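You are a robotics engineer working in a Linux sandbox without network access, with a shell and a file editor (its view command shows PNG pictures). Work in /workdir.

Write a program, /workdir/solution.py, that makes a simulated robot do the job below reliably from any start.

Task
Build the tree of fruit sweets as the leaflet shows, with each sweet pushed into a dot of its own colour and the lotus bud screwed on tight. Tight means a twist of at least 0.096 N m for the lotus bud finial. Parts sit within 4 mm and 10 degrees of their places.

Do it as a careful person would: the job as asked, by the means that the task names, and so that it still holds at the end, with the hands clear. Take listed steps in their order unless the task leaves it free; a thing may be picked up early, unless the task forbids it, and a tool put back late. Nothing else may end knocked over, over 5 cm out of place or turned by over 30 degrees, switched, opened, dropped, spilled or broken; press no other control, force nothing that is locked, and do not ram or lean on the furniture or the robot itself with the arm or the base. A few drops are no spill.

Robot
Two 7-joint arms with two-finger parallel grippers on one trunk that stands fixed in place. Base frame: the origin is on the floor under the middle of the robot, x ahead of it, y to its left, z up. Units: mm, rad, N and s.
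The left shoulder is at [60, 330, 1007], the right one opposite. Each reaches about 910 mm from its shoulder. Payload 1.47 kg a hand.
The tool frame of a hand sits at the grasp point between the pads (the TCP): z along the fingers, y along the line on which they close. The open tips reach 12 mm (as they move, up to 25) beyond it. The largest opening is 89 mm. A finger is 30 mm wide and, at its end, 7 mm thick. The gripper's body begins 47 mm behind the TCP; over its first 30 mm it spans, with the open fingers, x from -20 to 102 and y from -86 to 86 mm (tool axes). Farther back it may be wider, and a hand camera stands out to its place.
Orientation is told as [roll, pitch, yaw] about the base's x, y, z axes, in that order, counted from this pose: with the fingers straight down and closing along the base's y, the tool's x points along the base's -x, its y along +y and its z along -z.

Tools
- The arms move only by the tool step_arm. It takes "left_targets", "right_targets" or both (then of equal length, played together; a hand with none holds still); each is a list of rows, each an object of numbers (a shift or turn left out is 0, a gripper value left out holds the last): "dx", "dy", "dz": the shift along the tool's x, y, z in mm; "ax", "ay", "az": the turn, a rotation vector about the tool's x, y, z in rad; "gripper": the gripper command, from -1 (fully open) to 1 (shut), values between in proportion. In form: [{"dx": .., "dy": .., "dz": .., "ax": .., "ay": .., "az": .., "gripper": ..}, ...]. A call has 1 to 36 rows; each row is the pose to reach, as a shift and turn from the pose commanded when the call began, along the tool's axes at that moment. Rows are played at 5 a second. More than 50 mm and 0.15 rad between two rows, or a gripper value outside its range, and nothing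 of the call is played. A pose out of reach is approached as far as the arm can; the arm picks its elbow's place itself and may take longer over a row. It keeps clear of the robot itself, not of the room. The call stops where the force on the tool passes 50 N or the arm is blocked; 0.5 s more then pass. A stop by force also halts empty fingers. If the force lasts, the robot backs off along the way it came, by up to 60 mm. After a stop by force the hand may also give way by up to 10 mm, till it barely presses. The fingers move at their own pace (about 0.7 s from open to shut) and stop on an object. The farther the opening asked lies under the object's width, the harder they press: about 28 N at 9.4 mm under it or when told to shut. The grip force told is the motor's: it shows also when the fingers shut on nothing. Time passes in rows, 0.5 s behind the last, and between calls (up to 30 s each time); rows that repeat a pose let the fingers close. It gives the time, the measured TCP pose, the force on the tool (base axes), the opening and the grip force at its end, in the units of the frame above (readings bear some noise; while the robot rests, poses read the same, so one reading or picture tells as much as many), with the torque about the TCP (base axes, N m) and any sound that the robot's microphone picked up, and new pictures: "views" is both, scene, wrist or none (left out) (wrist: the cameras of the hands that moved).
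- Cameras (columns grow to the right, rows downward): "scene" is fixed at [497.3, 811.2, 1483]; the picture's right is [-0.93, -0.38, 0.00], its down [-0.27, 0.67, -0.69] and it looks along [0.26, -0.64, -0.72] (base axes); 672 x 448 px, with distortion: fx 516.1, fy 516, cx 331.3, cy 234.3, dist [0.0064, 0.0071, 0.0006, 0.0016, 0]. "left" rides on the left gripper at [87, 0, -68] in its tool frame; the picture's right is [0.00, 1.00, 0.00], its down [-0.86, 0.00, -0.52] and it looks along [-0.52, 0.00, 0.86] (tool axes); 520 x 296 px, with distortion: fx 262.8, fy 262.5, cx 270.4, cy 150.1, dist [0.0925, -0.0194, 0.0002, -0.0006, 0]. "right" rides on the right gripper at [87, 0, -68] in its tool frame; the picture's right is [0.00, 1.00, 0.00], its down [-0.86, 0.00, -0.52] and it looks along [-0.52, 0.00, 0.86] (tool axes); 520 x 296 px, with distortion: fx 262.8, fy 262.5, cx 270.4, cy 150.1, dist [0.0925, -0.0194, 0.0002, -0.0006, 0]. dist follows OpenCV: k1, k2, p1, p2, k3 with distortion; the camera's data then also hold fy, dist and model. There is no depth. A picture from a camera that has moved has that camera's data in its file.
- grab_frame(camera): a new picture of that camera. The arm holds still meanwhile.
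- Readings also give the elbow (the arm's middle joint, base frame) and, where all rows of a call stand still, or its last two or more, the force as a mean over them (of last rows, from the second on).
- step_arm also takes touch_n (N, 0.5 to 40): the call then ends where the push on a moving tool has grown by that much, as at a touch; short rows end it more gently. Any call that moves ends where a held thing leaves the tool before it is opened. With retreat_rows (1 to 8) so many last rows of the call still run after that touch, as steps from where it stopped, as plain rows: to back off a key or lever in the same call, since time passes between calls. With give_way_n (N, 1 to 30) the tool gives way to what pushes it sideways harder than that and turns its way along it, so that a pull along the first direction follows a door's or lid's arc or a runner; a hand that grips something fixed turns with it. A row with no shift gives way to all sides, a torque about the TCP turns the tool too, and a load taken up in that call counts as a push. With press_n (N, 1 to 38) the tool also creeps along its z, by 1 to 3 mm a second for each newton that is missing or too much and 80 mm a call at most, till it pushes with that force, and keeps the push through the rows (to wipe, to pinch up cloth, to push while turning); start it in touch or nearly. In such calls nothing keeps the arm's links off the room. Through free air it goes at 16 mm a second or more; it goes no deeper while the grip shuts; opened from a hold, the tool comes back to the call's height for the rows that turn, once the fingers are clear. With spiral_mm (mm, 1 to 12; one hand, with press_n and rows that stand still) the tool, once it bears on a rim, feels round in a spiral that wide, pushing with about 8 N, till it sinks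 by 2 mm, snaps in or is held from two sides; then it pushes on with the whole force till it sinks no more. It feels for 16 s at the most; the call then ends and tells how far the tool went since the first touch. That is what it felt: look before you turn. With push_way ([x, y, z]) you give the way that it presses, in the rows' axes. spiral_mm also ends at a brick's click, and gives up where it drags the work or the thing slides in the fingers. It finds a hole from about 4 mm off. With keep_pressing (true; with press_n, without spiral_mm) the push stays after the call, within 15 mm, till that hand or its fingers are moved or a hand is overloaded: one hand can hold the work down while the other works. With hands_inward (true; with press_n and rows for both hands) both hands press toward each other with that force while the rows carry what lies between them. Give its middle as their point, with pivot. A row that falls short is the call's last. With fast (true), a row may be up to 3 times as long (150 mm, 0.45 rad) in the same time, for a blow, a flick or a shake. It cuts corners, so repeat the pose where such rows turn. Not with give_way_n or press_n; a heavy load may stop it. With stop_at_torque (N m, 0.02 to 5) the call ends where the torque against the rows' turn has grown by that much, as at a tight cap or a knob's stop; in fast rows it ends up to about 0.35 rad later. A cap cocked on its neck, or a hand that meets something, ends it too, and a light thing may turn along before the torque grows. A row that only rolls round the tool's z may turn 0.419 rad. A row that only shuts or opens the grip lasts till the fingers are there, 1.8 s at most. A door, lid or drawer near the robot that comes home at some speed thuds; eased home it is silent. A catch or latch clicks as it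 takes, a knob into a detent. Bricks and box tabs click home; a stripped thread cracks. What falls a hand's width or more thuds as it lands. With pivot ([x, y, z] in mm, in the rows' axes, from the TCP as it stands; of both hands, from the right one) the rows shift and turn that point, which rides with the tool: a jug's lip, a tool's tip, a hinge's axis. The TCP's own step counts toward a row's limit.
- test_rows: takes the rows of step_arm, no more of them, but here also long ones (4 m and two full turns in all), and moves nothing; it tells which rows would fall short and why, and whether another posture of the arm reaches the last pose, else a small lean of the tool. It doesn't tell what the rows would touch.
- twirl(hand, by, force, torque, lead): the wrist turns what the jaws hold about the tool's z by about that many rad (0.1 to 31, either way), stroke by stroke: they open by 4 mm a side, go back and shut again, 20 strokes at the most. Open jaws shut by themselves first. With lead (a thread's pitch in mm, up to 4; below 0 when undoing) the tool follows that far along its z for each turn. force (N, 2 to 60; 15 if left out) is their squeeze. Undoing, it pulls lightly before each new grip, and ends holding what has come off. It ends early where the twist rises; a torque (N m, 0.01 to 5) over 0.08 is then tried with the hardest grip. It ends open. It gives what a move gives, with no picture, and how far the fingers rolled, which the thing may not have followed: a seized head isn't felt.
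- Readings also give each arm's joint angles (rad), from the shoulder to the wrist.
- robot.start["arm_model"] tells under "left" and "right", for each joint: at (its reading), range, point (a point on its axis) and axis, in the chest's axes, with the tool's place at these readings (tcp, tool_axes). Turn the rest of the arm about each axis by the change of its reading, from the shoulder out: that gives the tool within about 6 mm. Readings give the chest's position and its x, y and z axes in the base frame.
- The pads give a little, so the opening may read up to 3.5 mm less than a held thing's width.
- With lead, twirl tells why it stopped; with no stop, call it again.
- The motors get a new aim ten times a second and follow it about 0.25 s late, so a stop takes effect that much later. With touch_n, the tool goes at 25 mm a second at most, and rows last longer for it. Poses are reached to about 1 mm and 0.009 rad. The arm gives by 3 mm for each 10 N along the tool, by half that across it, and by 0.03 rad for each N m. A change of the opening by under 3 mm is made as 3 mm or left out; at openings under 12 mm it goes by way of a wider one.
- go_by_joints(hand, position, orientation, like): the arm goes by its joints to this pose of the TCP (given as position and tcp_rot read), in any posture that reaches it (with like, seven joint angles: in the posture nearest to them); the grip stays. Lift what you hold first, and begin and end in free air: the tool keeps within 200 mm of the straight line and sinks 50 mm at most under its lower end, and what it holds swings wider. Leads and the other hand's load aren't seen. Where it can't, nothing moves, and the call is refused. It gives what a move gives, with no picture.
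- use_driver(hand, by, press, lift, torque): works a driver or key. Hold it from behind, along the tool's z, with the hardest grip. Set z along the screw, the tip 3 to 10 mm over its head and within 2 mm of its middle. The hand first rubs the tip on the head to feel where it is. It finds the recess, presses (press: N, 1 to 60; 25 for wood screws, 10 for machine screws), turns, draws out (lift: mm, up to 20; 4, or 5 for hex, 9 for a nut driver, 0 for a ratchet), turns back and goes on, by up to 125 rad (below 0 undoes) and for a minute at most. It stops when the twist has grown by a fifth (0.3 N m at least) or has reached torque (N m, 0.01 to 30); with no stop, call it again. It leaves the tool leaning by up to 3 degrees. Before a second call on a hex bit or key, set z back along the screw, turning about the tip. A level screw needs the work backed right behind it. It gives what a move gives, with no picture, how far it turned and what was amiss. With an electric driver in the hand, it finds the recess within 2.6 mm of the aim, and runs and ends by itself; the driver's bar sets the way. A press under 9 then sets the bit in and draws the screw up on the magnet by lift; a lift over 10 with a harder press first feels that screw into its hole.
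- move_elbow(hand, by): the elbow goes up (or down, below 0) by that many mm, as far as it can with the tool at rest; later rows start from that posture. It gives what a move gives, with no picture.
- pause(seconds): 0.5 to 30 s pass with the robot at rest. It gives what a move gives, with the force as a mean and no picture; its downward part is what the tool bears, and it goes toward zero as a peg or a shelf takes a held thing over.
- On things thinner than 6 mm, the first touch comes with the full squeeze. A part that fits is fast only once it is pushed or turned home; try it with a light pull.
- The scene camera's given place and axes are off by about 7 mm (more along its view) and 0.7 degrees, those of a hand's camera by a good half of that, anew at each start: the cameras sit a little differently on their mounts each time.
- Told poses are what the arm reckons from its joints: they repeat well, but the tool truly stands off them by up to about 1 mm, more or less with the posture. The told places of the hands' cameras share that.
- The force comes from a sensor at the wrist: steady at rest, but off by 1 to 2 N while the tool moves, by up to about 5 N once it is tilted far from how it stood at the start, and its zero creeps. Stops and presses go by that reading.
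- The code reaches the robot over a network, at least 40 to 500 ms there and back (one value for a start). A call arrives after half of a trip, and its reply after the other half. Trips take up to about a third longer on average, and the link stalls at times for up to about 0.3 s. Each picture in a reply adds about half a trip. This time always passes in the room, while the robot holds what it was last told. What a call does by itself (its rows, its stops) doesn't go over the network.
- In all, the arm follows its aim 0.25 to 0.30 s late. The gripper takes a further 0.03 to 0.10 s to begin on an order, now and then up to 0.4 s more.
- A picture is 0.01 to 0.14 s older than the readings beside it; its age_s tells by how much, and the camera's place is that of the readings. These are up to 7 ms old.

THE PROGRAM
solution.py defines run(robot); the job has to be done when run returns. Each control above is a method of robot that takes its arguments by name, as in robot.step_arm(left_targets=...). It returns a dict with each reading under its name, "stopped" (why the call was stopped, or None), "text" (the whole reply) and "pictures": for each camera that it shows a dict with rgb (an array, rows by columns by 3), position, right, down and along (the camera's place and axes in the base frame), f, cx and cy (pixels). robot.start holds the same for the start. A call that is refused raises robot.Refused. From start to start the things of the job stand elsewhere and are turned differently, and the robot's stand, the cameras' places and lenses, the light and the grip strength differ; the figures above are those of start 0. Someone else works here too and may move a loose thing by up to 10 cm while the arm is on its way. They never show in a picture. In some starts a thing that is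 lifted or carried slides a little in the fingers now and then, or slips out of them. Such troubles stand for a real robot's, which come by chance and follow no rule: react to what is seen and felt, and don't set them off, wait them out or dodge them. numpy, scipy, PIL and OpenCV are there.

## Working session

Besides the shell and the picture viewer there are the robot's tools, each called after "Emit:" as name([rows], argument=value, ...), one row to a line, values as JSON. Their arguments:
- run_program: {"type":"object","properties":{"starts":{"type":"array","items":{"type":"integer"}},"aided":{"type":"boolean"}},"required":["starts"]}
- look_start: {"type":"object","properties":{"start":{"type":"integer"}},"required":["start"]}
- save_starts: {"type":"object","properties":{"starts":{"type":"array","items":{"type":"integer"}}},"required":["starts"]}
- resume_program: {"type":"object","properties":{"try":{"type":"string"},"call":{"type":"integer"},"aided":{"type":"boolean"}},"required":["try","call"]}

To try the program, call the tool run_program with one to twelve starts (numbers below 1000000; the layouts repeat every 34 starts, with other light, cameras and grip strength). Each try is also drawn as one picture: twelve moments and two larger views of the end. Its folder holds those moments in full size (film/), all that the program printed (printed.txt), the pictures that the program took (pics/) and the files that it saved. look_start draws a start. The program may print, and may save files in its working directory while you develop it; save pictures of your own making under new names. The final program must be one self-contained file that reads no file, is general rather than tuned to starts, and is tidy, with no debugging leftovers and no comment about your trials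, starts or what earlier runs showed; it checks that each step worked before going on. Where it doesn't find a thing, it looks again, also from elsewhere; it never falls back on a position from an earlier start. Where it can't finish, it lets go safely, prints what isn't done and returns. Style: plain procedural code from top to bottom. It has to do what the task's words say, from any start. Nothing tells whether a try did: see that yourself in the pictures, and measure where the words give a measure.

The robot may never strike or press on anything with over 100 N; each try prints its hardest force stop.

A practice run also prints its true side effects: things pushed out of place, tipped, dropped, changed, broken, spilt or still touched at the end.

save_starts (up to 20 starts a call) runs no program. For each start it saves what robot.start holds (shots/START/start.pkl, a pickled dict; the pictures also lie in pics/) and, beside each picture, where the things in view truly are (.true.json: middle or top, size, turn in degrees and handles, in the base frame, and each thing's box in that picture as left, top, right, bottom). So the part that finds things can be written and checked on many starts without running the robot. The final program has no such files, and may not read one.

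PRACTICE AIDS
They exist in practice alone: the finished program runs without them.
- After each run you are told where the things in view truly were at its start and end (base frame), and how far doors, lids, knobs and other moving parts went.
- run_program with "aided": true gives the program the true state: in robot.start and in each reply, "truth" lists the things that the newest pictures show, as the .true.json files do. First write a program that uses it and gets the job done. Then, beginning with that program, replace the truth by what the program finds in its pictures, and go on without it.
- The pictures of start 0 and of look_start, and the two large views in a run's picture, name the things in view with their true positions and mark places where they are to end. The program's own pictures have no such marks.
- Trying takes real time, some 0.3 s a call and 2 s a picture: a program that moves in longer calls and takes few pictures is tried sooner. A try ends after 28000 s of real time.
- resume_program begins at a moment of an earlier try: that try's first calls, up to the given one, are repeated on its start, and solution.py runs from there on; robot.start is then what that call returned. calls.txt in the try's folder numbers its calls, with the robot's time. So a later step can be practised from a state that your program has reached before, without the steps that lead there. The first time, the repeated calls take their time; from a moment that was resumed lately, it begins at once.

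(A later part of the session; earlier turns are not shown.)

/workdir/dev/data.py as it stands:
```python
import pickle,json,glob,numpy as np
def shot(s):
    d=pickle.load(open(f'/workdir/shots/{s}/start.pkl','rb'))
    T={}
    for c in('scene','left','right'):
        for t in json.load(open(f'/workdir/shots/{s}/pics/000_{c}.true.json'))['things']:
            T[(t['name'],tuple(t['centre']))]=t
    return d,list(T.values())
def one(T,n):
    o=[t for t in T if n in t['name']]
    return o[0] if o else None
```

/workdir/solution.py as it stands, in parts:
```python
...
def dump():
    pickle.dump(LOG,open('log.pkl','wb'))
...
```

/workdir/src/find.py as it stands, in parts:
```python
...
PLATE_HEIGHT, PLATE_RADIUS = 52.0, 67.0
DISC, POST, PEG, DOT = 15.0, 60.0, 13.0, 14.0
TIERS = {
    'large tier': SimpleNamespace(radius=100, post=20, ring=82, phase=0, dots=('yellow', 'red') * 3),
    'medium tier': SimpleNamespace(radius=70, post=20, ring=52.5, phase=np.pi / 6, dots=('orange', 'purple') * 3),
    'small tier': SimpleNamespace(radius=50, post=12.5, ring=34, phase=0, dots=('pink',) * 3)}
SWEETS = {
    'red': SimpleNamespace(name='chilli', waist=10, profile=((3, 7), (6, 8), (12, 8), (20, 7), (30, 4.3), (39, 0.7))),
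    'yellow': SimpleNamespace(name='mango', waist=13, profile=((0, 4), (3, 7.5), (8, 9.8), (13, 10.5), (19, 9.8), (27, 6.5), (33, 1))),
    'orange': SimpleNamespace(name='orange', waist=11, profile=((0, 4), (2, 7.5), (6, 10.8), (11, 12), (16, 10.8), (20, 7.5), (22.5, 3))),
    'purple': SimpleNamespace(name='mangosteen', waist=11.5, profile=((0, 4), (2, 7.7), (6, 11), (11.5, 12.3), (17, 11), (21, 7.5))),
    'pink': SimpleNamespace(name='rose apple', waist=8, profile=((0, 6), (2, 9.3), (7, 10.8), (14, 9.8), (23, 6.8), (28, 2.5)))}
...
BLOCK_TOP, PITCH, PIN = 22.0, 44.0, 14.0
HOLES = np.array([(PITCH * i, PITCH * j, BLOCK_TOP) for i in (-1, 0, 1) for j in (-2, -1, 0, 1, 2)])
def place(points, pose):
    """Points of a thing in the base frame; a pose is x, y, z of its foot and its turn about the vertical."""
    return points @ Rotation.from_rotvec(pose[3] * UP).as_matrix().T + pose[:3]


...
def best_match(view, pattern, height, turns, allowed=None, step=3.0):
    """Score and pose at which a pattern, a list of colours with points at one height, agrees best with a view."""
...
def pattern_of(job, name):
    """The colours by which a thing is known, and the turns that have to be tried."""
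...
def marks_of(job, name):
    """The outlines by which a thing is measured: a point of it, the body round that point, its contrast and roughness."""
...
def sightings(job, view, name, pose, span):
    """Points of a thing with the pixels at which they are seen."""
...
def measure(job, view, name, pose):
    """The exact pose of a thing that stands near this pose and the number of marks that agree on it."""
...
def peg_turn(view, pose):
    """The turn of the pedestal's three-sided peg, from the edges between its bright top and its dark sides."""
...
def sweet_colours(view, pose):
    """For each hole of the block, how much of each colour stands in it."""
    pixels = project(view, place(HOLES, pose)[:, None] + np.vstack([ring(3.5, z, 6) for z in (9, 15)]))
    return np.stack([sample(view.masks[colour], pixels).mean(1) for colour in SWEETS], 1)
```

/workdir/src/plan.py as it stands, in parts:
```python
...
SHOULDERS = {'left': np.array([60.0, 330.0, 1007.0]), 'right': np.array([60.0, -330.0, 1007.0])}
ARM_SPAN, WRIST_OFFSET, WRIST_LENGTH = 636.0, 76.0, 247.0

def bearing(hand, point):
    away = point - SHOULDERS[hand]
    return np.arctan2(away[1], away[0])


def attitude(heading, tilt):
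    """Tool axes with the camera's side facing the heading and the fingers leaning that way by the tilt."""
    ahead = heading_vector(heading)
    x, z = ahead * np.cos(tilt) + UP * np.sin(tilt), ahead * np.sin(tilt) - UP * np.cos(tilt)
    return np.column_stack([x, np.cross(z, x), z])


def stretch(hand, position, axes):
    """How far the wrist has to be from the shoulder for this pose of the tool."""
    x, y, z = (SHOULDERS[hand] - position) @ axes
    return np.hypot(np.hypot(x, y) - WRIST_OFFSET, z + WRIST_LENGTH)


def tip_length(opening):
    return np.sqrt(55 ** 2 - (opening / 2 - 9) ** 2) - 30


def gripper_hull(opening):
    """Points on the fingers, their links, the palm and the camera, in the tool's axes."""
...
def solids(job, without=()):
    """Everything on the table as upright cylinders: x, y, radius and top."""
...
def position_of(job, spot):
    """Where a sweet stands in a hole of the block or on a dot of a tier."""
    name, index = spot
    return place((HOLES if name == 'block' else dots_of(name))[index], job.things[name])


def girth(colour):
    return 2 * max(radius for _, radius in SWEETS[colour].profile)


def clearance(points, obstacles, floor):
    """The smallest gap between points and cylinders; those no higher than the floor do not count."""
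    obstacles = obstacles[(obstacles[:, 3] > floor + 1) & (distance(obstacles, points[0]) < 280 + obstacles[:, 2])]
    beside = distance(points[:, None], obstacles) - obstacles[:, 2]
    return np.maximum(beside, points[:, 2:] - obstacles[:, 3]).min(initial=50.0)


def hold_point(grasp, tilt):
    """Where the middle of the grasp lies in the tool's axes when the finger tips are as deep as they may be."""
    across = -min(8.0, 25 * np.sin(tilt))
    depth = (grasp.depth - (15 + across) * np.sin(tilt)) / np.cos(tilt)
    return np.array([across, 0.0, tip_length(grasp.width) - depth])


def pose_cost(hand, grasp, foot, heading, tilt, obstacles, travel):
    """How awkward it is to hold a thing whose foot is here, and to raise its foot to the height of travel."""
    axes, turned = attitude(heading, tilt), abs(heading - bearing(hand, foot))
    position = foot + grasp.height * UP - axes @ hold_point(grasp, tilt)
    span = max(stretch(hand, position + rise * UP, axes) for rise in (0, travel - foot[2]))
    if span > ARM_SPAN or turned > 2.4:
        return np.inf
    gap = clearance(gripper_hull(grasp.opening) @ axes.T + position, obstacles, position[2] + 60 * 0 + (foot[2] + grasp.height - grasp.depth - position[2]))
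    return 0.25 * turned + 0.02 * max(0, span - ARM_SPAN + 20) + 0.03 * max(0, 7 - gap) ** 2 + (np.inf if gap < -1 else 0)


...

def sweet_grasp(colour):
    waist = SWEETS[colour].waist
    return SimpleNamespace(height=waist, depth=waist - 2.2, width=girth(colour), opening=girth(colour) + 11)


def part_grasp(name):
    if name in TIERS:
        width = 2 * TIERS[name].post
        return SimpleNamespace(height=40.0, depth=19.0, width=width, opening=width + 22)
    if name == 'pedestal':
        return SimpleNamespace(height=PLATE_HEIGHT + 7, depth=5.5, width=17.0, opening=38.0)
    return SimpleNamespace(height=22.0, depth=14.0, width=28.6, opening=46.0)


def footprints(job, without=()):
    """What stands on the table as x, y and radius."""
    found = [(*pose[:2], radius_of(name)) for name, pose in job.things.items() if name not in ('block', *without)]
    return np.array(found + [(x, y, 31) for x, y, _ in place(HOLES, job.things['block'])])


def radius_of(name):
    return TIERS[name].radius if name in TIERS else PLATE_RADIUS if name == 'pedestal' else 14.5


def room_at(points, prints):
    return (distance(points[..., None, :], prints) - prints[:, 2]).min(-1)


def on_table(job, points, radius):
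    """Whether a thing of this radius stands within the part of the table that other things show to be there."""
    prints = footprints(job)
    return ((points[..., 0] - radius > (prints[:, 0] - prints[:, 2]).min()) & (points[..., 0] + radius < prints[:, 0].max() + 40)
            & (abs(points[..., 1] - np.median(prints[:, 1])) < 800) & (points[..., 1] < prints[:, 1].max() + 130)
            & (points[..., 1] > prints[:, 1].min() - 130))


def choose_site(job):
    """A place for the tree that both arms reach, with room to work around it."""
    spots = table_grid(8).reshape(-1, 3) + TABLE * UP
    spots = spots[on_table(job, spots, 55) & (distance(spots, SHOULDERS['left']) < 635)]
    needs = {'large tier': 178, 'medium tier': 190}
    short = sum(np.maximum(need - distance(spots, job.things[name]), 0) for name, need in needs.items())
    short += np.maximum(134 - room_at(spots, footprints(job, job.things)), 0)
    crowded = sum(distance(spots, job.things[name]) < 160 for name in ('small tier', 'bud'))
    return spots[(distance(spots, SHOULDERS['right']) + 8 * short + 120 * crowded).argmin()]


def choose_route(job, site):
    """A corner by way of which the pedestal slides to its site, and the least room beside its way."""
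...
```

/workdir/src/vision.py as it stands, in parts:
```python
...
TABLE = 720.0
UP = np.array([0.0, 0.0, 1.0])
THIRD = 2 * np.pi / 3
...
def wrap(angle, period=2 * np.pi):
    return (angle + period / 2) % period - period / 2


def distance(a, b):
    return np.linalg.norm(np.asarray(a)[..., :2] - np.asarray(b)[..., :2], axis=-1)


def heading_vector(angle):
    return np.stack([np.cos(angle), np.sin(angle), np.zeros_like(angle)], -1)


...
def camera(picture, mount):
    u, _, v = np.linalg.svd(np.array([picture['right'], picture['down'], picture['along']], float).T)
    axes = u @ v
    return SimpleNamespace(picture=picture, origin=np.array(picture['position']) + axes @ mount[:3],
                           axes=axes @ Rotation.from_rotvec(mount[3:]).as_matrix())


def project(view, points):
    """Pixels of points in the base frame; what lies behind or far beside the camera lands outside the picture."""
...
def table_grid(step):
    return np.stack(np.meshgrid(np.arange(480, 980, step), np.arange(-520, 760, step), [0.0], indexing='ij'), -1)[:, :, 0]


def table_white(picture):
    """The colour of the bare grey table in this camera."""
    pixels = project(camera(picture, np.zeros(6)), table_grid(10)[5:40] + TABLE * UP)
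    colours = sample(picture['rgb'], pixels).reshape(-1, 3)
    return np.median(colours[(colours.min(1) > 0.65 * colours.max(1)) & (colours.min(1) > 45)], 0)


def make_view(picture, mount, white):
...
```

```bash
cd /workdir; python - <<'E'
s=open('src/plan.py').read()
a=s.index('def pose_cost');b=s.index('def sweet_grasp')
s=s[:a]+'''def tool_at(grasp, foot, heading, tilt):
    """The pose of the hand (position, heading, tilt) that holds a thing whose foot is here."""
    return foot[:3] + grasp.height * UP - attitude(heading, tilt) @ hold_point(grasp, tilt), heading, tilt


def pose_cost(hand, grasp, foot, heading, tilt, obstacles):
    """How awkward it is for a hand to hold a thing whose foot is here."""
    position, axes = tool_at(grasp, foot, heading, tilt)[0], attitude(heading, tilt)
    span = max(stretch(hand, position + rise * UP, axes) for rise in (0, grasp.hover))
    turned = abs(heading - bearing(hand, foot))
    if span > ARM_SPAN or turned > 2.41:
        return np.inf
    gap = clearance(gripper_hull(grasp.opening) @ axes.T + position, obstacles, foot[2] + grasp.height - grasp.depth)
    return 0.25 * turned + 0.02 * max(0, span - ARM_SPAN + 20) + 0.03 * max(0, 7 - gap) ** 2 if gap > -1 else np.inf


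def plan_move(hands, grasp, source, target, obstacles, picks=None, turn=None):
    """The hand, tilt and headings that carry a thing best from one foot point to another.

    picks limits the headings at the source; with turn, the thing has to be turned by that much, give or take thirds.
    """
    best = SimpleNamespace(cost=np.inf)
    around = np.arange(-2.4, 2.41, 0.15)
    for tilt, hand in itertools.product(np.arange(0, 1.0, 0.08), hands):
        if 2 * tilt > best.cost:
            break
        starts = bearing(hand, source) + around if picks is None else picks
        costs = sorted((pose_cost(hand, grasp, source, heading, tilt, obstacles), heading) for heading in starts)
        for cost, pick in costs[:1 if turn is None else 20]:
            if cost + 2 * tilt >= best.cost:
                break
            ends = bearing(hand, target) + around if turn is None else pick + turn + np.arange(-3, 4) * THIRD
            more, put = min((pose_cost(hand, grasp, target, heading, tilt, obstacles), heading) for heading in ends)
            if cost + more + 2 * tilt < best.cost:
                best = SimpleNamespace(cost=cost + more + 2 * tilt, hand=hand, grasp=grasp, tilt=tilt, pick=pick, put=put)
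    return best


'''+s[b:]
s=s.replace("opening=girth(colour) + 11)","opening=girth(colour) + 11, hover=60)").replace("opening=width + 22)","opening=width + 22, hover=70)").replace("opening=38.0)","opening=38.0, hover=55)").replace("opening=46.0)","opening=46.0, hover=65)")
s=s.replace("away = point - SHOULDERS[hand]","away = point[:3] - SHOULDERS[hand]")
s=s.replace("def tip_length",'''def within_reach(hand, position, heading, tilt):
    """The same pose, drawn toward the shoulder as far as it has to be."""
    back = -heading_vector(bearing(hand, position))
    pull = next((pull for pull in range(0, 400, 4) if stretch(hand, position + pull * back, attitude(heading, tilt)) < ARM_SPAN + 3), 0)
    return position + pull * back, heading, tilt


def tip_length''')
s=s.replace('''    crowded = sum(distance(spots, job.things[name]) < 160 for name in ('small tier', 'bud'))
    return spots[(distance(spots, SHOULDERS['right']) + 8 * short + 120 * crowded).argmin()]''','''    crowded = sum(distance(spots, job.things[name]) < need for name, need in BERTHS.items())
    way = distance(spots, SHOULDERS['right']) + 0.2 * distance(spots, job.things['pedestal'])
    return spots[(way + 8 * short + 120 * crowded).argmin()]


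def choose_berth(job, name, site):
    """A free place near a small part's present one, clear of the tree and of the pedestal's way there."""
    spots = table_grid(8).reshape(-1, 3) + TABLE * UP
    spots = spots[on_table(job, spots, radius_of(name)) & (distance(spots, SHOULDERS['left']) < 680)]
    way = [(*(site + share * (job.things['pedestal'][:3] - site))[:2], PLATE_RADIUS) for share in np.linspace(0, 1, 8)]
    room = room_at(spots, np.vstack([footprints(job, [name]), way, (*site[:2], 100)])) - max(radius_of(name), 30)
    return spots[(distance(spots, job.things[name]) - 20 * np.minimum(room, 22)).argmin()]''')
s=s.replace("ARM_SPAN, WRIST_OFFSET","BERTHS = {'small tier': 164, 'bud': 138}\nARM_SPAN, WRIST_OFFSET",1)
s=s.replace("(distance(spots, SHOULDERS['left']) < 635)","(distance(spots, SHOULDERS['left']) < 625)")
open('src/plan.py','w').write(s)
E
cat > src/motion.py <<'E'
from plan import *
#--
HANDS = ('left', 'right')
HANDS_DOWN = np.diag([-1.0, 1.0, -1.0])


class Stuck(Exception):
    """The job cannot go on."""


def tool_pose(job, hand):
    """The measured position and axes of a hand."""
    return (np.array(job.reply[hand + '_position'], float),
            Rotation.from_euler('xyz', job.reply[hand + '_tcp_rot']).as_matrix() @ HANDS_DOWN)


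def opening_of(job, hand):
    return job.reply[hand + '_gripper_width']


def force_on(job, hand):
    return np.array(job.reply[hand + '_force'], float)


def aim_of(job, hand):
    """Position, heading and tilt that the hand was last sent to; the last joint tells how far the heading is wound up."""
    position, axes = job.aims[hand]
    wound = bearing(hand, position) + job.reply[hand + '_joint angles'][6] * (1 if hand == 'left' else -1)
    return position, wound + wrap(np.arctan2(axes[0, 1], -axes[1, 1]) - wound), np.arcsin(axes[2, 0])


def go(job, hand, *stops, step=45.0, opening=None, **options):
    """Moves a hand through poses (position, heading, tilt); False if the move was stopped."""
    path, last = [], aim_of(job, hand)
    for stop in stops:
        turn = np.hypot(stop[1] - last[1], stop[2] - last[2])
        count = int(max(np.linalg.norm(stop[0] - last[0]) / step, turn / 0.13)) + 1
        path += [[a + (b - a) * min(k / count, 1) for a, b in zip(last, stop)] for k in range(1, count + 2)]
        last = stop
    for first in range(0, len(path), 23):
        origin, axes = job.aims[hand]
        rows = []
        for position, heading, tilt in path[first:first + 23]:
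            change = np.r_[(position - origin) @ axes, Rotation.from_matrix(axes.T @ attitude(heading, tilt)).as_rotvec()]
            rows.append(dict(zip(('dx', 'dy', 'dz', 'ax', 'ay', 'az'), map(float, change))))
        if opening is not None:
            rows[0]['gripper'] = 1 - 2 * opening / 89
        job.reply = job.robot.step_arm(**{hand + '_targets': rows}, **options)
        reached, turned = tool_pose(job, hand)
        if job.reply['stopped']:
            job.aims[hand] = reached, turned
            return False
        sent = attitude(heading, tilt)
        job.aims[hand] = (position + reached) / 2, Rotation.from_matrix([sent, turned]).mean().as_matrix()
    return True


def raised(stop, height):
    return stop[0] + height * UP, stop[1], stop[2]


def grip(job, hand, opening):
    job.reply = job.robot.step_arm(**{hand + '_targets': [{'gripper': 1 - 2 * opening / 89}]})


def travel(job, hand, stop, hanging=0.0, opening=None):
    """Goes up, over everything on the table and down to a pose; hanging is how far a load reaches below the finger tips."""
    other = HANDS[hand == 'left']
    if job.working == other:
        park(job, other)
    job.working = hand
    start = aim_of(job, hand)
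    level = max(solids(job)[:, 3].max() + 42 + hanging, min(start[0][2], stop[0][2]))
    if distance(start[0], stop[0]) < 12 and abs(start[1] - stop[1]) < 0.2:
        return go(job, hand, stop, opening=opening)
    corners = [within_reach(hand, *raised(end, level - end[0][2])) for end in (start, stop) if end[0][2] < level - 3]
    return go(job, hand, *corners, stop, opening=opening)


def park(job, hand):
    """Takes a hand back to its own side, out of the other's way."""
    job.working = hand
    rest = SHOULDERS[hand] + [370, 120 * np.sign(SHOULDERS[hand][1]), 10]
    travel(job, hand, (rest, np.clip(aim_of(job, hand)[1], -1.5, 1.5), 0.0))
    job.working = None


def look(job, name):
    picture = job.robot.grab_frame(camera=name)['pictures'][name]
    return make_view(picture, job.mounts[name], job.whites[name])


def lower(job, hand, stop, slow, touch):
    """Lowers a hand to a pose, the last stretch by feel; gives by how much it stays above it."""
    if aim_of(job, hand)[0][2] > stop[0][2] + slow + 2 and not go(job, hand, raised(stop, slow), step=20):
        return slow
    go(job, hand, stop, step=5 if slow > 22 else 2.5, touch_n=touch)
    return tool_pose(job, hand)[0][2] - stop[0][2]
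E
cat > src/job.py <<'E'
from motion import *
#--
LEVELS = {name: TABLE + PLATE_HEIGHT + POST * index for index, name in enumerate(TIERS)}
GOOD_MATCH = 0.6


def spot_thing(job, view, name):
    """Score and rough pose of a thing anywhere in a view."""
    pattern, turns = pattern_of(job, name)
    known = job.things.get(name, np.array([0, 0, TABLE, 0]))
    allowed = None
    if name == 'bud':
        prints = footprints(job, ['bud'])
        allowed = lambda grid: np.float32(room_at(grid, prints) > 8)
    score, pose = best_match(view, pattern, known[2], turns, allowed)
    if pose is not None and name != 'block':
        pose[3] = known[3] + (wrap(pose[3] - known[3], THIRD) if name in TIERS else 0)
    return score, pose


def note_pose(job, name, pose):
    """Takes a thing's new pose; the parts of the tree move together."""
    old = job.things[name].copy()
    for part in job.tree if name in job.tree else [name]:
        job.things[part] = job.things[part] + (pose - old) * [1, 1, 0, 1]


def vantage_views(job):
    """Views of the whole table, one after the other: from the scene camera, then from the hands, high up."""
    yield look(job, 'scene')
    for hand, y in (('left', 300), ('right', -80), ('left', 80), ('left', 520), ('right', -280)):
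        if not job.holding:
            for turn in (0.0, 1.5 * np.sign(-SHOULDERS[hand][1])):
                spot = np.array([760.0, y, 1020.0])
                travel(job, hand, within_reach(hand, spot, bearing(hand, spot) + turn, 0.6 if turn == 0 else 0.0), opening=89)
                yield look(job, hand)


def search(job, name, views=()):
    """Finds a thing wherever it stands, in these views or else in new ones."""
    found = [(*spot_thing(job, view, name), view) for view in views]
    fresh = vantage_views(job)
    while max((score for score, _, _ in found), default=0) < GOOD_MATCH:
        view = next(fresh, None)
        if view is None:
            raise Stuck(f'the {name} is nowhere to be seen')
        found.append((*spot_thing(job, view, name), view))
    _, pose, view = max(found, key=lambda match: match[0] + 0.15 * (match[2].picture['rgb'].shape[0] < 400))
    job.things.setdefault(name, pose)
    note_pose(job, name, pose)
    return view


def see_closely(job, hand, name):
    """Measures a thing from where the hand is; True if it stands where it was thought to."""
    view, old = look(job, hand), job.things[name].copy()
    job.view = view
    marks = len(marks_of(job, name))
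    pose, agreed = measure(job, view, name, old)
    if agreed < min(2, marks):
        score, rough = spot_thing(job, view, name)
        if score > 0.35:
            pose, agreed = measure(job, view, name, rough)
        if agreed < min(2, marks):
            search(job, name, [view])
            return False
    note_pose(job, name, pose)
    return distance(pose, old) < 10 and abs(wrap(pose[3] - old[3])) < 0.1


def survey(job):
    """Finds every part and tells the sweets by their colours."""
    views = [make_view(picture, job.mounts[name], job.whites[name]) for name, picture in job.robot.start['pictures'].items()]
    for name in ('pedestal', *TIERS, 'block', 'bud'):
        search(job, name, views)
    votes = np.zeros((len(HOLES), len(SWEETS)))
    for view in itertools.chain(views, vantage_views(job)):
        score, pose = spot_thing(job, view, 'block')
        if score > 0.85 and distance(pose, job.things['block']) < 30:
            pose[3] = job.things['block'][3] + wrap(pose[3] - job.things['block'][3], np.pi)
            votes += sweet_colours(view, pose)
        ranked = np.sort(votes)
        if (np.bincount(votes.argmax(1), minlength=len(SWEETS)) == 3).all() and (ranked[:, -1] - ranked[:, -2] > 0.3).all():
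            job.sweets = {('block', index): list(SWEETS)[kind] for index, kind in enumerate(votes.argmax(1))}
            return
    raise Stuck('the sweets in the block cannot be told apart')


def calibrate(job, hand):
    """Finds how a hand's camera sits on its mount by turning the hand over the large tier's dots."""
    name = 'large tier'
    for attempt in range(3):
        centre = job.things[name][:3]
        position = within_reach(hand, centre + 150 * UP - 25 * heading_vector(bearing(hand, centre)), 0.0, 0.0)[0]
        pictures = []
        for turn in (2.4, 1.2, 0.0, -1.2):
            travel(job, hand, (position, bearing(hand, position) + turn * (1 if hand == 'right' else -1), 0.0), opening=89)
            pictures.append(look(job, hand).picture)
        seen = []
        for picture, part in itertools.product(pictures, TIERS):
            view = make_view(picture, job.mounts[hand], job.whites[hand])
            score, pose = spot_thing(job, view, part)
            if score > 0.3 and distance(pose, job.things[part]) < 45:
                pose, agreed = measure(job, view, part, pose)
                seen += [(picture, part, point, pixel) for point, pixel in sightings(job, view, part, pose, 2.5) if agreed > 1]
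        parts = sorted({part for _, part, _, _ in seen})

        def unpack(x):
            return x[:6] * [5, 5, 5, 0.008, 0.008, 0.008], {
                part: job.things[part] + np.insert(x[6 + 3 * k:9 + 3 * k], 2, 0) * [40, 40, 0, 0.5] for k, part in enumerate(parts)}

        def errors(x):
            mount, poses = unpack(x)
            views = {id(picture): camera(picture, mount) for picture in pictures}
            return np.r_[np.ravel([project(views[id(picture)], place(point, poses[part])) - pixel
                                   for picture, part, point, pixel in seen]), 0.4 * x]

        fit = least_squares(errors, np.zeros(6 + 3 * len(parts)), loss='soft_l1', f_scale=0.6)
        good = np.hypot(*fit.fun[:2 * len(seen)].reshape(-1, 2).T) < 2
        if len({id(mark[0]) for mark, fits in zip(seen, good) if fits}) >= 3 and good.sum() >= 9 and good.mean() > 0.85:
            job.mounts[hand], poses = unpack(fit.x)
            for part, pose in poses.items():
                note_pose(job, part, pose)
            return
        search(job, name, [make_view(pictures[-1], job.mounts[hand], job.whites[hand])])
    raise Stuck(f'the {hand} camera cannot be calibrated')


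def hover(job, plan, foot, heading):
    travel(job, plan.hand, raised(tool_at(plan.grasp, foot, heading, plan.tilt), plan.grasp.hover), opening=plan.grasp.opening)


def holds(job, plan):
    return -4.5 < opening_of(job, plan.hand) - plan.grasp.width < 2.5


def take(job, plan, foot):
    """Lowers the open fingers round a thing and shuts them; if they do not get it, they open and rise again."""
    stop = tool_at(plan.grasp, foot, plan.pick, plan.tilt)
    if lower(job, plan.hand, stop, plan.grasp.hover - 22, 5) < 2.5:
        grip(job, plan.hand, 0)
        if holds(job, plan):
            job.holding = plan
            return True
    let_go(job, plan)
    return False


def let_go(job, plan):
    grip(job, plan.hand, plan.grasp.opening)
    job.holding = None
    go(job, plan.hand, within_reach(plan.hand, *raised(aim_of(job, plan.hand), plan.grasp.hover)), step=25)


def approach(job, name, make_plan, foot_of):
    """Brings the open hand over a thing, planning anew whenever it turns out to stand elsewhere."""
    for attempt in range(6):
        plan = make_plan()
        if plan.cost == np.inf:
            search(job, name)
            plan = make_plan()
            if plan.cost == np.inf:
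                raise Stuck(f'no hand can get at the {name}')
        hover(job, plan, foot_of(), plan.pick)
        if see_closely(job, plan.hand, name):
            return plan
    raise Stuck(f'the {name} cannot be made out from close by')


def move_aside(job, name, site):
    """Stands the small tier or the bud out of the tree's way."""
    for attempt in range(3):
        berth = choose_berth(job, name, site)
        plan = approach(job, name, lambda: plan_move(['left'], part_grasp(name), job.things[name], berth, solids(job, [name])),
                        lambda: job.things[name])
        if take(job, plan, job.things[name]):
            pose = job.things.pop(name)
            stop = tool_at(plan.grasp, berth, plan.put, plan.tilt)
            travel(job, plan.hand, raised(stop, 15), hanging=25)
            lower(job, plan.hand, raised(stop, -1), 16, 6)
            job.things[name] = np.r_[berth, pose[3] + plan.put - plan.pick]
            let_go(job, plan)
            see_closely(job, plan.hand, name)
            if distance(job.things[name], berth) < 20:
                return
    raise Stuck(f'the {name} cannot be moved out of the way')


def see_pedestal(job, hand):
    """Measures the pedestal and the turn of its peg; True if it stands as was thought."""
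    there = see_closely(job, hand, 'pedestal')
    pose = job.things['pedestal']
    turn, clear = peg_turn(job.view, pose)
    change = wrap(turn - pose[3], THIRD)
    if there and clear > 0.25:
        pose[3] += change
    return there and clear > 0.25 and abs(change) < 0.12


def stand_pedestal(job):
    """Step 1: the pedestal goes to where both arms can work on it."""
    grasp = part_grasp('pedestal')
    for attempt in range(8):
        site = choose_site(job)
        for name, need in BERTHS.items():
            if distance(site, job.things[name]) < need - 6:
                move_aside(job, name, site)
        pose = job.things['pedestal']
        picks = pose[3] + np.pi / 6 + np.arange(-6, 7) * np.pi / 3
        plan = plan_move(['left'], grasp, pose, site, solids(job, ['pedestal']), picks=picks)
        if plan.cost == np.inf:
            raise Stuck('the pedestal is out of reach')
        hover(job, plan, pose, plan.pick)
        if not see_pedestal(job, 'left'):
            continue
        pose = job.things['pedestal']
        if distance(pose, site) < 14:
            job.tree = ['pedestal']
            return
        plan.pick = pose[3] + np.pi / 6 + np.pi / 3 * round((plan.pick - pose[3] - np.pi / 6) * 3 / np.pi)
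        corner, _ = choose_route(job, site)
        if take(job, plan, pose):
            way = [tool_at(grasp, foot + 8 * UP, heading, plan.tilt)
                   for foot, heading in ((pose[:3], plan.pick), (corner, (plan.pick + plan.put) / 2), (site, plan.put))]
            go(job, 'left', way[0], step=3) and go(job, 'left', *way[1:], step=14)
            position, heading, tilt = aim_of(job, 'left')
            foot = position - tool_at(grasp, np.zeros(3), heading, tilt)[0]
            job.things['pedestal'] = np.array([*foot[:2], TABLE, pose[3] + heading - plan.pick])
            if holds(job, plan):
                go(job, 'left', tool_at(grasp, job.things['pedestal'], heading, tilt), step=3)
            let_go(job, plan)
    raise Stuck('the pedestal does not get to its place')


def settle(job, plan, foot, heading, travel_in, tries):
    """Lowers the held thing until it is home; where it bears on a rim, it tries the places and turns beside it."""
    hand, grasp = plan.hand, plan.grasp
    for ahead, aside, turn in tries:
        stop = tool_at(grasp, foot[:3] + ahead * heading_vector(heading) + aside * heading_vector(heading + np.pi / 2),
                       heading + turn, plan.tilt)
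        go(job, hand, raised(stop, travel_in + 4), step=15)
        for push in range(3):
            short = lower(job, hand, raised(stop, -2.5), travel_in + 6, 6) - 2.5
            if not holds(job, plan):
                return False
            if short < 1.8:
                return True
            if short > travel_in - 5:
                break
            sideways = force_on(job, hand) * [1, 1, 0]
            stop = (stop[0] + np.clip(0.3 * sideways, -1.5, 1.5), *stop[1:])
            go(job, hand, raised(stop, short + 1.5))
        go(job, hand, raised(aim_of(job, hand), travel_in + 4 - short), step=6)
    return False


def stack_tier(job, name):
    """Steps 2, 4 and 6: a tier goes onto the three-sided peg at the top of the tree."""
    below, grasp = job.tree[-1], part_grasp(name)

    def make_plan():
        seat = np.array([*job.things[below][:2], LEVELS[name]])
        return plan_move(HANDS if below != 'pedestal' else ['left'], grasp, job.things[name], seat, solids(job, [name]),
                         turn=wrap(job.things[below][3] - job.things[name][3], THIRD))

    for attempt in range(4):
        plan = approach(job, name, make_plan, lambda: job.things[name])
        if not take(job, plan, job.things[name]):
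            continue
        source, top = job.things.pop(name), job.things[below]
        heading = plan.put + wrap(top[3] - source[3] - plan.put + plan.pick, THIRD)
        seat = np.array([*top[:2], LEVELS[name], source[3] + heading - plan.pick])
        go(job, plan.hand, raised(aim_of(job, plan.hand), 12), step=6)
        look(job, plan.hand)
        travel(job, plan.hand, raised(tool_at(grasp, seat, heading, plan.tilt), 30), hanging=25)
        look(job, plan.hand)
        tries = [(0, 0, 0), (0, 0, 0.1), (0, 0, -0.1), (2, 0, 0), (-2, 0, 0), (0, 2, 0), (0, -2, 0)]
        if holds(job, plan) and settle(job, plan, seat, heading, PEG, tries):
            job.things[name] = seat
            job.tree.append(name)
            let_go(job, plan)
            if see_closely(job, plan.hand, name):
                return
        raise Stuck(f'the {name} does not go onto its peg')
    raise Stuck(f'the {name} cannot be picked up')


def plan_sweet(job, dot):
    """The best way to bring any sweet of the dot's colour to it."""
    colour = TIERS[dot[0]].dots[dot[1]]
    plans = []
    for hole in [spot for spot, its in job.sweets.items() if its == colour and spot[0] == 'block']:
        plans.append(plan_move(HANDS, sweet_grasp(colour), position_of(job, hole), position_of(job, dot), solids(job, [hole])))
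        plans[-1].hole = hole
    return min(plans, key=lambda plan: plan.cost)


def plant_sweet(job, dot):
    name, colour = dot[0], TIERS[dot[0]].dots[dot[1]]
    for attempt in range(4):
        plans = []
        plan = approach(job, 'block', lambda: plans.append(plan_sweet(job, dot)) or plans[-1], lambda: position_of(job, plans[-1].hole))
        if not take(job, plan, position_of(job, plan.hole)):
            continue
        del job.sweets[plan.hole]
        look(job, plan.hand)
        go(job, plan.hand, raised(aim_of(job, plan.hand), PIN + 6), step=7)
        stop = tool_at(plan.grasp, position_of(job, dot), plan.put, plan.tilt)
        travel(job, plan.hand, raised(stop, plan.grasp.hover + 10), hanging=PIN + 4)
        if not holds(job, plan):
            look(job, plan.hand); look(job, 'scene')
            raise Stuck('a sweet was dropped')
        see_closely(job, plan.hand, name)
        tries = [(0, 0, 0), (3, 0, 0), (-3, 0, 0), (0, 3, 0), (0, -3, 0), (6, 0, 0), (-6, 0, 0)]
        if settle(job, plan, position_of(job, dot), plan.put, PIN, tries):
            job.sweets[dot] = colour
            let_go(job, plan)
            look(job, plan.hand)
            return
        look(job, plan.hand); look(job, 'scene')
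        raise Stuck(f'a {SWEETS[colour].name} does not go into its dot')
    raise Stuck(f'no {SWEETS[colour].name} can be picked up')


def fill_tier(job, name):
    """Steps 3, 5 and 7: a sweet goes into each dot of its colour, first those that the left hand reaches best."""
    dots = [(name, index) for index in range(len(TIERS[name].dots))]
    for dot in sorted(dots, key=lambda dot: -distance(position_of(job, dot), SHOULDERS['right'])):
        plant_sweet(job, dot)


def screw_bud(job):
    """Step 8: the bud goes onto the stud and is turned tight."""
    grasp, name = part_grasp('bud'), 'small tier'
    seat_of = lambda: job.things[name][:3] + (POST + 6.7) * UP
    for attempt in range(4):
        plan = approach(job, 'bud', lambda: plan_move(['left'], grasp, job.things['bud'], seat_of(), solids(job, ['bud'])), lambda: job.things['bud'])
        if not take(job, plan, job.things['bud']):
            continue
        job.things.pop('bud')
        look(job, 'left')
        travel(job, 'left', raised(tool_at(grasp, seat_of(), plan.put, plan.tilt), 40), hanging=10)
        see_closely(job, 'left', name)
        tries = [(0, 0, 0), (2, 0, 0), (-2, 0, 0), (0, 2, 0), (0, -2, 0)]
        ok = holds(job, plan) and settle(job, plan, seat_of(), plan.put, 6, tries)
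        look(job, 'left')
        let_go(job, plan)
        look(job, 'left')
        return


def run(robot):
    job = SimpleNamespace(robot=robot, reply=robot.start, things={}, sweets={}, tree=[], holding=None, working=None,
                          mounts={name: np.zeros(6) for name in robot.start['pictures']},
                          whites={name: table_white(picture) for name, picture in robot.start['pictures'].items()})
    job.aims = {hand: tool_pose(job, hand) for hand in HANDS}
    try:
        survey(job)
        park(job, 'right')
        calibrate(job, 'left')
        stand_pedestal(job)
        for name in TIERS:
            stack_tier(job, name)
            if name == 'large tier':
                calibrate(job, 'right')
            fill_tier(job, name)
        screw_bud(job)
    except Stuck as trouble:
        print('Not done:', trouble)
E
cat > dev/wrap.py <<'E'


# ---- development wrapper
import pickle, time, traceback, copy
np.set_printoptions(suppress=True, precision=1, linewidth=220)
LOG = []
DEV = SimpleNamespace(job=None, t0=time.time(), n=0)
def _truth(r):
    return r.get('truth') or []
class Spy:
    def __init__(s, robot): s.r = robot; s.start = robot.start; s.Refused = robot.Refused; LOG.append(('start', {}, robot.start, None))
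    def __getattr__(s, name):
        def call(**kw):
            r = getattr(s.r, name)(**kw); DEV.n += 1; j = DEV.job
            st = None if j is None else copy.deepcopy(dict(things=j.things, sweets=j.sweets, mounts=j.mounts, tree=j.tree, holding=j.holding, whites=j.whites))
            LOG.append((name, kw, r, st))
            if name != 'grab_frame':
                h = kw.get('hand') or ('left' if 'left_targets' in kw else 'right')
                rows = kw.get(h + '_targets', [])
                print(f"  #{DEV.n} {r['time']:.1f} {h[0]} {len(rows)}", np.array(r[h + '_position']), np.degrees(r[h + '_tcp_rot']), 'F', r[h + '_force'], 'T', r[h + '_ft_torque'][2], 'w', r[h + '_gripper_width'], r[h + '_grasp_force'], 'touch' if 'touch_n' in kw else '', r['stopped'] or '', *[l for l in r['text'].split('\n') if l.startswith(('sound', 'heard', 'micro', 'note'))])
            else:
                print(f"  #{DEV.n} look", kw['camera'], *[f"[{t['name']} {t['centre']} yaw {t['yaw']} tilt {t['tilt']} foot {t['foot_top_z'][0]}]" for t in _truth(r) if t['tilt'] > 1 or j is not None and j.holding is not None and np.linalg.norm(np.array(t['centre']) - tool_pose(j, j.holding.hand)[0]) < 36])
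            return r
        return call
def _trace(name, after=None):
    f = globals()[name]
    def g(job, *a, **k):
        DEV.job = job
        print(f'> {name}', *[x for x in a if isinstance(x, (str, tuple))], f'real {time.time() - DEV.t0:.0f}')
        out = f(job, *a, **k)
        if after: after(job, out, *a)
        return out
    globals()[name] = g
def _cmp(job, name):
    T = _truth(LOG[-1][2]); p = job.things.get(name)
    if p is None: return ''
    if name == 'block':
        e = [np.array(min(T, key=lambda t: distance(t['centre'], position_of(job, s)))['centre'][:2]) - position_of(job, s)[:2] for s in job.sweets if s[0] == 'block' and T]
        e = [x for x in e if np.hypot(*x) < 15]
        return f'{p[:3]} {np.degrees(p[3]):.1f} err {-np.mean(e, 0) if e else None}'
    t = [t for t in T if name.split()[0] in t['name']]
    return f'{p[:3]} {np.degrees(p[3]):.1f}' + (f" err {p[:2] - t[0]['centre'][:2]} {(np.degrees(p[3]) - t[0]['yaw'] - 30) % 120 - 60:.1f} foot {t[0]['foot_top_z'][0]}" if t else '')
for _n in ('survey', 'stand_pedestal', 'stack_tier', 'plant_sweet', 'screw_bud', 'move_aside'): _trace(_n)
_trace('calibrate', lambda job, out, hand: print('  mount', job.mounts[hand] * [1, 1, 1, 1e3, 1e3, 1e3]))
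_trace('see_closely', lambda job, out, hand, name: print('  =', out, _cmp(job, name)))
_trace('see_pedestal', lambda job, out, hand: print('  =', out, _cmp(job, 'pedestal')))
_trace('search', lambda job, out, name, *a: print('  =', job.things[name]))
_trace('settle', lambda job, out, plan, *a: print('  =', out, plan.hand, f'tilt {np.degrees(plan.tilt):.0f}'))
_run = run
def run(robot):
    try: _run(Spy(robot))
    except Exception: traceback.print_exc(file=__import__('sys').stdout)
    finally:
        print('real', time.time() - DEV.t0); pickle.dump(LOG, open('log.pkl', 'wb'))
E
cat > dev/build.py <<'E'
import sys,os
parts=[open('/workdir/src/vision.py').read().rstrip('\n')]
for n in('find','plan','motion','job'):
    parts.append(open(f'/workdir/src/{n}.py').read().split('#--\n',1)[1].rstrip('\n'))
s='\n\n\n'.join(parts)+'\n'
for f in sys.argv[1:]: s+=open(f'/workdir/dev/{f}.py').read()
open('/workdir/solution.py','w').write(s);compile(s,'solution.py','exec')
E
python dev/build.py wrap; cat > dev/t4.py <<'E'
import sys,pickle,time;sys.path[:0]=['src','dev']
from job import *
import job as J
from data import *
np.set_printoptions(suppress=True,precision=0,linewidth=220)
def nov(job):
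    print('NEEDS MORE VIEWS'); return
    yield
J.vantage_views=nov
for s in map(int,sys.argv[1:]):
    d,T=shot(s)
    job=SimpleNamespace(robot=SimpleNamespace(start=d),things={},sweets={},tree=[],holding=None,mounts={n:np.zeros(6) for n in d['pictures']},whites={n:table_white(p) for n,p in d['pictures'].items()})
    try: survey(job)
    except Stuck as e: print(s,e);continue
    site=choose_site(job)
    print(s,*[job.things[n][:2]-one(T,n.split()[0])['centre'][:2] for n in('pedestal',*TIERS)],job.things['block'][:2],job.things['bud'][:2],''.join(c[0] if c!='pink' else 'k' for c in job.sweets.values()),'site',site[:2],*[(n,choose_berth(job,n,site)[:2]) for n,need in BERTHS.items() if distance(site,job.things[n])<need-6])
E
(python dev/t4.py $(seq 0 2 33) > /tmp/a.txt &  python dev/t4.py $(seq 1 2 33) >/tmp/b.txt; wait); cat /tmp/a.txt /tmp/b.txt | sort -n
```

```text
0 the sweets in the block cannot be told apart
NEEDS MORE VIEWS
NEEDS MORE VIEWS
NEEDS MORE VIEWS
NEEDS MORE VIEWS
NEEDS MORE VIEWS
NEEDS MORE VIEWS
NEEDS MORE VIEWS
NEEDS MORE VIEWS
NEEDS MORE VIEWS
NEEDS MORE VIEWS
NEEDS MORE VIEWS
NEEDS MORE VIEWS
NEEDS MORE VIEWS
NEEDS MORE VIEWS
NEEDS MORE VIEWS
1 the sweets in the block cannot be told apart
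2 the sweets in the block cannot be told apart
3 the sweets in the block cannot be told apart
4 the sweets in the block cannot be told apart
5 the sweets in the block cannot be told apart
6 [8. 1.] [-5. -8.] [ -5. -16.] [7. 3.] [ 603. -130.] [633. 455.] pypykorkyorkrpo site [584. 128.]
7 [-3. -3.] [-12.   5.] [7. 7.] [-5.  1.] [ 600. -109.] [618. 509.] pypykorkyorkrpo site [576. 152.]
8 [ 8. -3.] [-9. 13.] [-9. -1.] [ 6. -2.] [ 612. -118.] [564. 473.] pypykorkyorkrpo site [584. 136.]
9 the sweets in the block cannot be told apart
10 [-3.  0.] [ 16. -21.] [20.  0.] [0. 3.] [ 621. -148.] [546. 437.] pypykorkyorkrpo site [592. 112.]
11 [-12.  -6.] [ 3. -9.] [10.  3.] [-8. -7.] [ 618. -118.] [630. 479.] pypykorkyorkrpo site [592. 136.]
12 the sweets in the block cannot be told apart
13 the sweets in the block cannot be told apart
14 [-4.  4.] [-5. -3.] [-8. -2.] [ 2. -4.] [609. -88.] [570. 479.] pypykorkyorkrpo site [576. 176.]
15 the sweets in the block cannot be told apart
16 [4. 3.] [ 4. -6.] [ 4. -5.] [2. 2.] [624. -70.] [546. 440.] pypykorkyorkrpo site [592. 184.] ('small tier', array([600., 360.]))
17 the sweets in the block cannot be told apart
18 [ 2. -3.] [ 3. -1.] [-4.  3.] [3. 0.] [615. -88.] [564. 410.] pypykorkyorkrpo site [648. 168.]
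19 [13.  2.] [14.  8.] [ 3. -4.] [6. 4.] [ 624. -163.] [579. 467.] pypykorkyorkrpo site [600.  96.]
20 the sweets in the block cannot be told apart
21 [ 9. -3.] [  7. -19.] [ 7. -5.] [ 5. -2.] [ 615. -157.] [600. 461.] pypykorkyorkrpo site [592. 104.]
22 [-10.  -3.] [-8.  2.] [8. 9.] [-7. -7.] [ 594. -100.] [618. 497.] pypykorkyorkrpo site [576. 152.]
23 the sweets in the block cannot be told apart
24 [-10.  -1.] [ 2. -5.] [ 0. -7.] [-2. -4.] [ 621. -115.] [645. 416.] pypykorkyorkrpo site [584. 152.] ('small tier', array([592., 328.]))
25 [ 8. -3.] [9. 1.] [ 6. -1.] [4. 0.] [ 606. -139.] [591. 446.] pypykorkyorkrpo site [592. 120.]
26 the sweets in the block cannot be told apart
27 [-10.   0.] [ 3. -4.] [-5. -2.] [-4. -2.] [597. -91.] [603. 473.] pypykorkyorkrpo site [584. 168.]
28 [-2. -1.] [ 1. 25.] [ 4. -3.] [-5.  3.] [ 627. -121.] [591. 476.] pypykorkyorkrpo site [600. 136.]
29 the sweets in the block cannot be told apart
30 [-2. -3.] [-11.  -5.] [ 1. -5.] [ 0. -4.] [ 621. -106.] [618. 422.] pypykorkyorkrpo site [592. 152.]
31 [-2.  0.] [ 6. 12.] [-3. -3.] [1. 0.] [597.   5.] [630. 431.] pypykorkyorkrpo site [584. 264.] ('small tier', array([576., 504.]))
32 [13. -5.] [ 4. -8.] [3. 8.] [7. 0.] [ 627. -118.] [600. 503.] pypykorkyorkrpo site [600. 144.]
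33 [-1.  2.] [ 8. 11.] [-1. 10.] [-1.  3.] [ 618. -127.] [606. 509.] pypykorkyorkrpo site [592. 136.]
```

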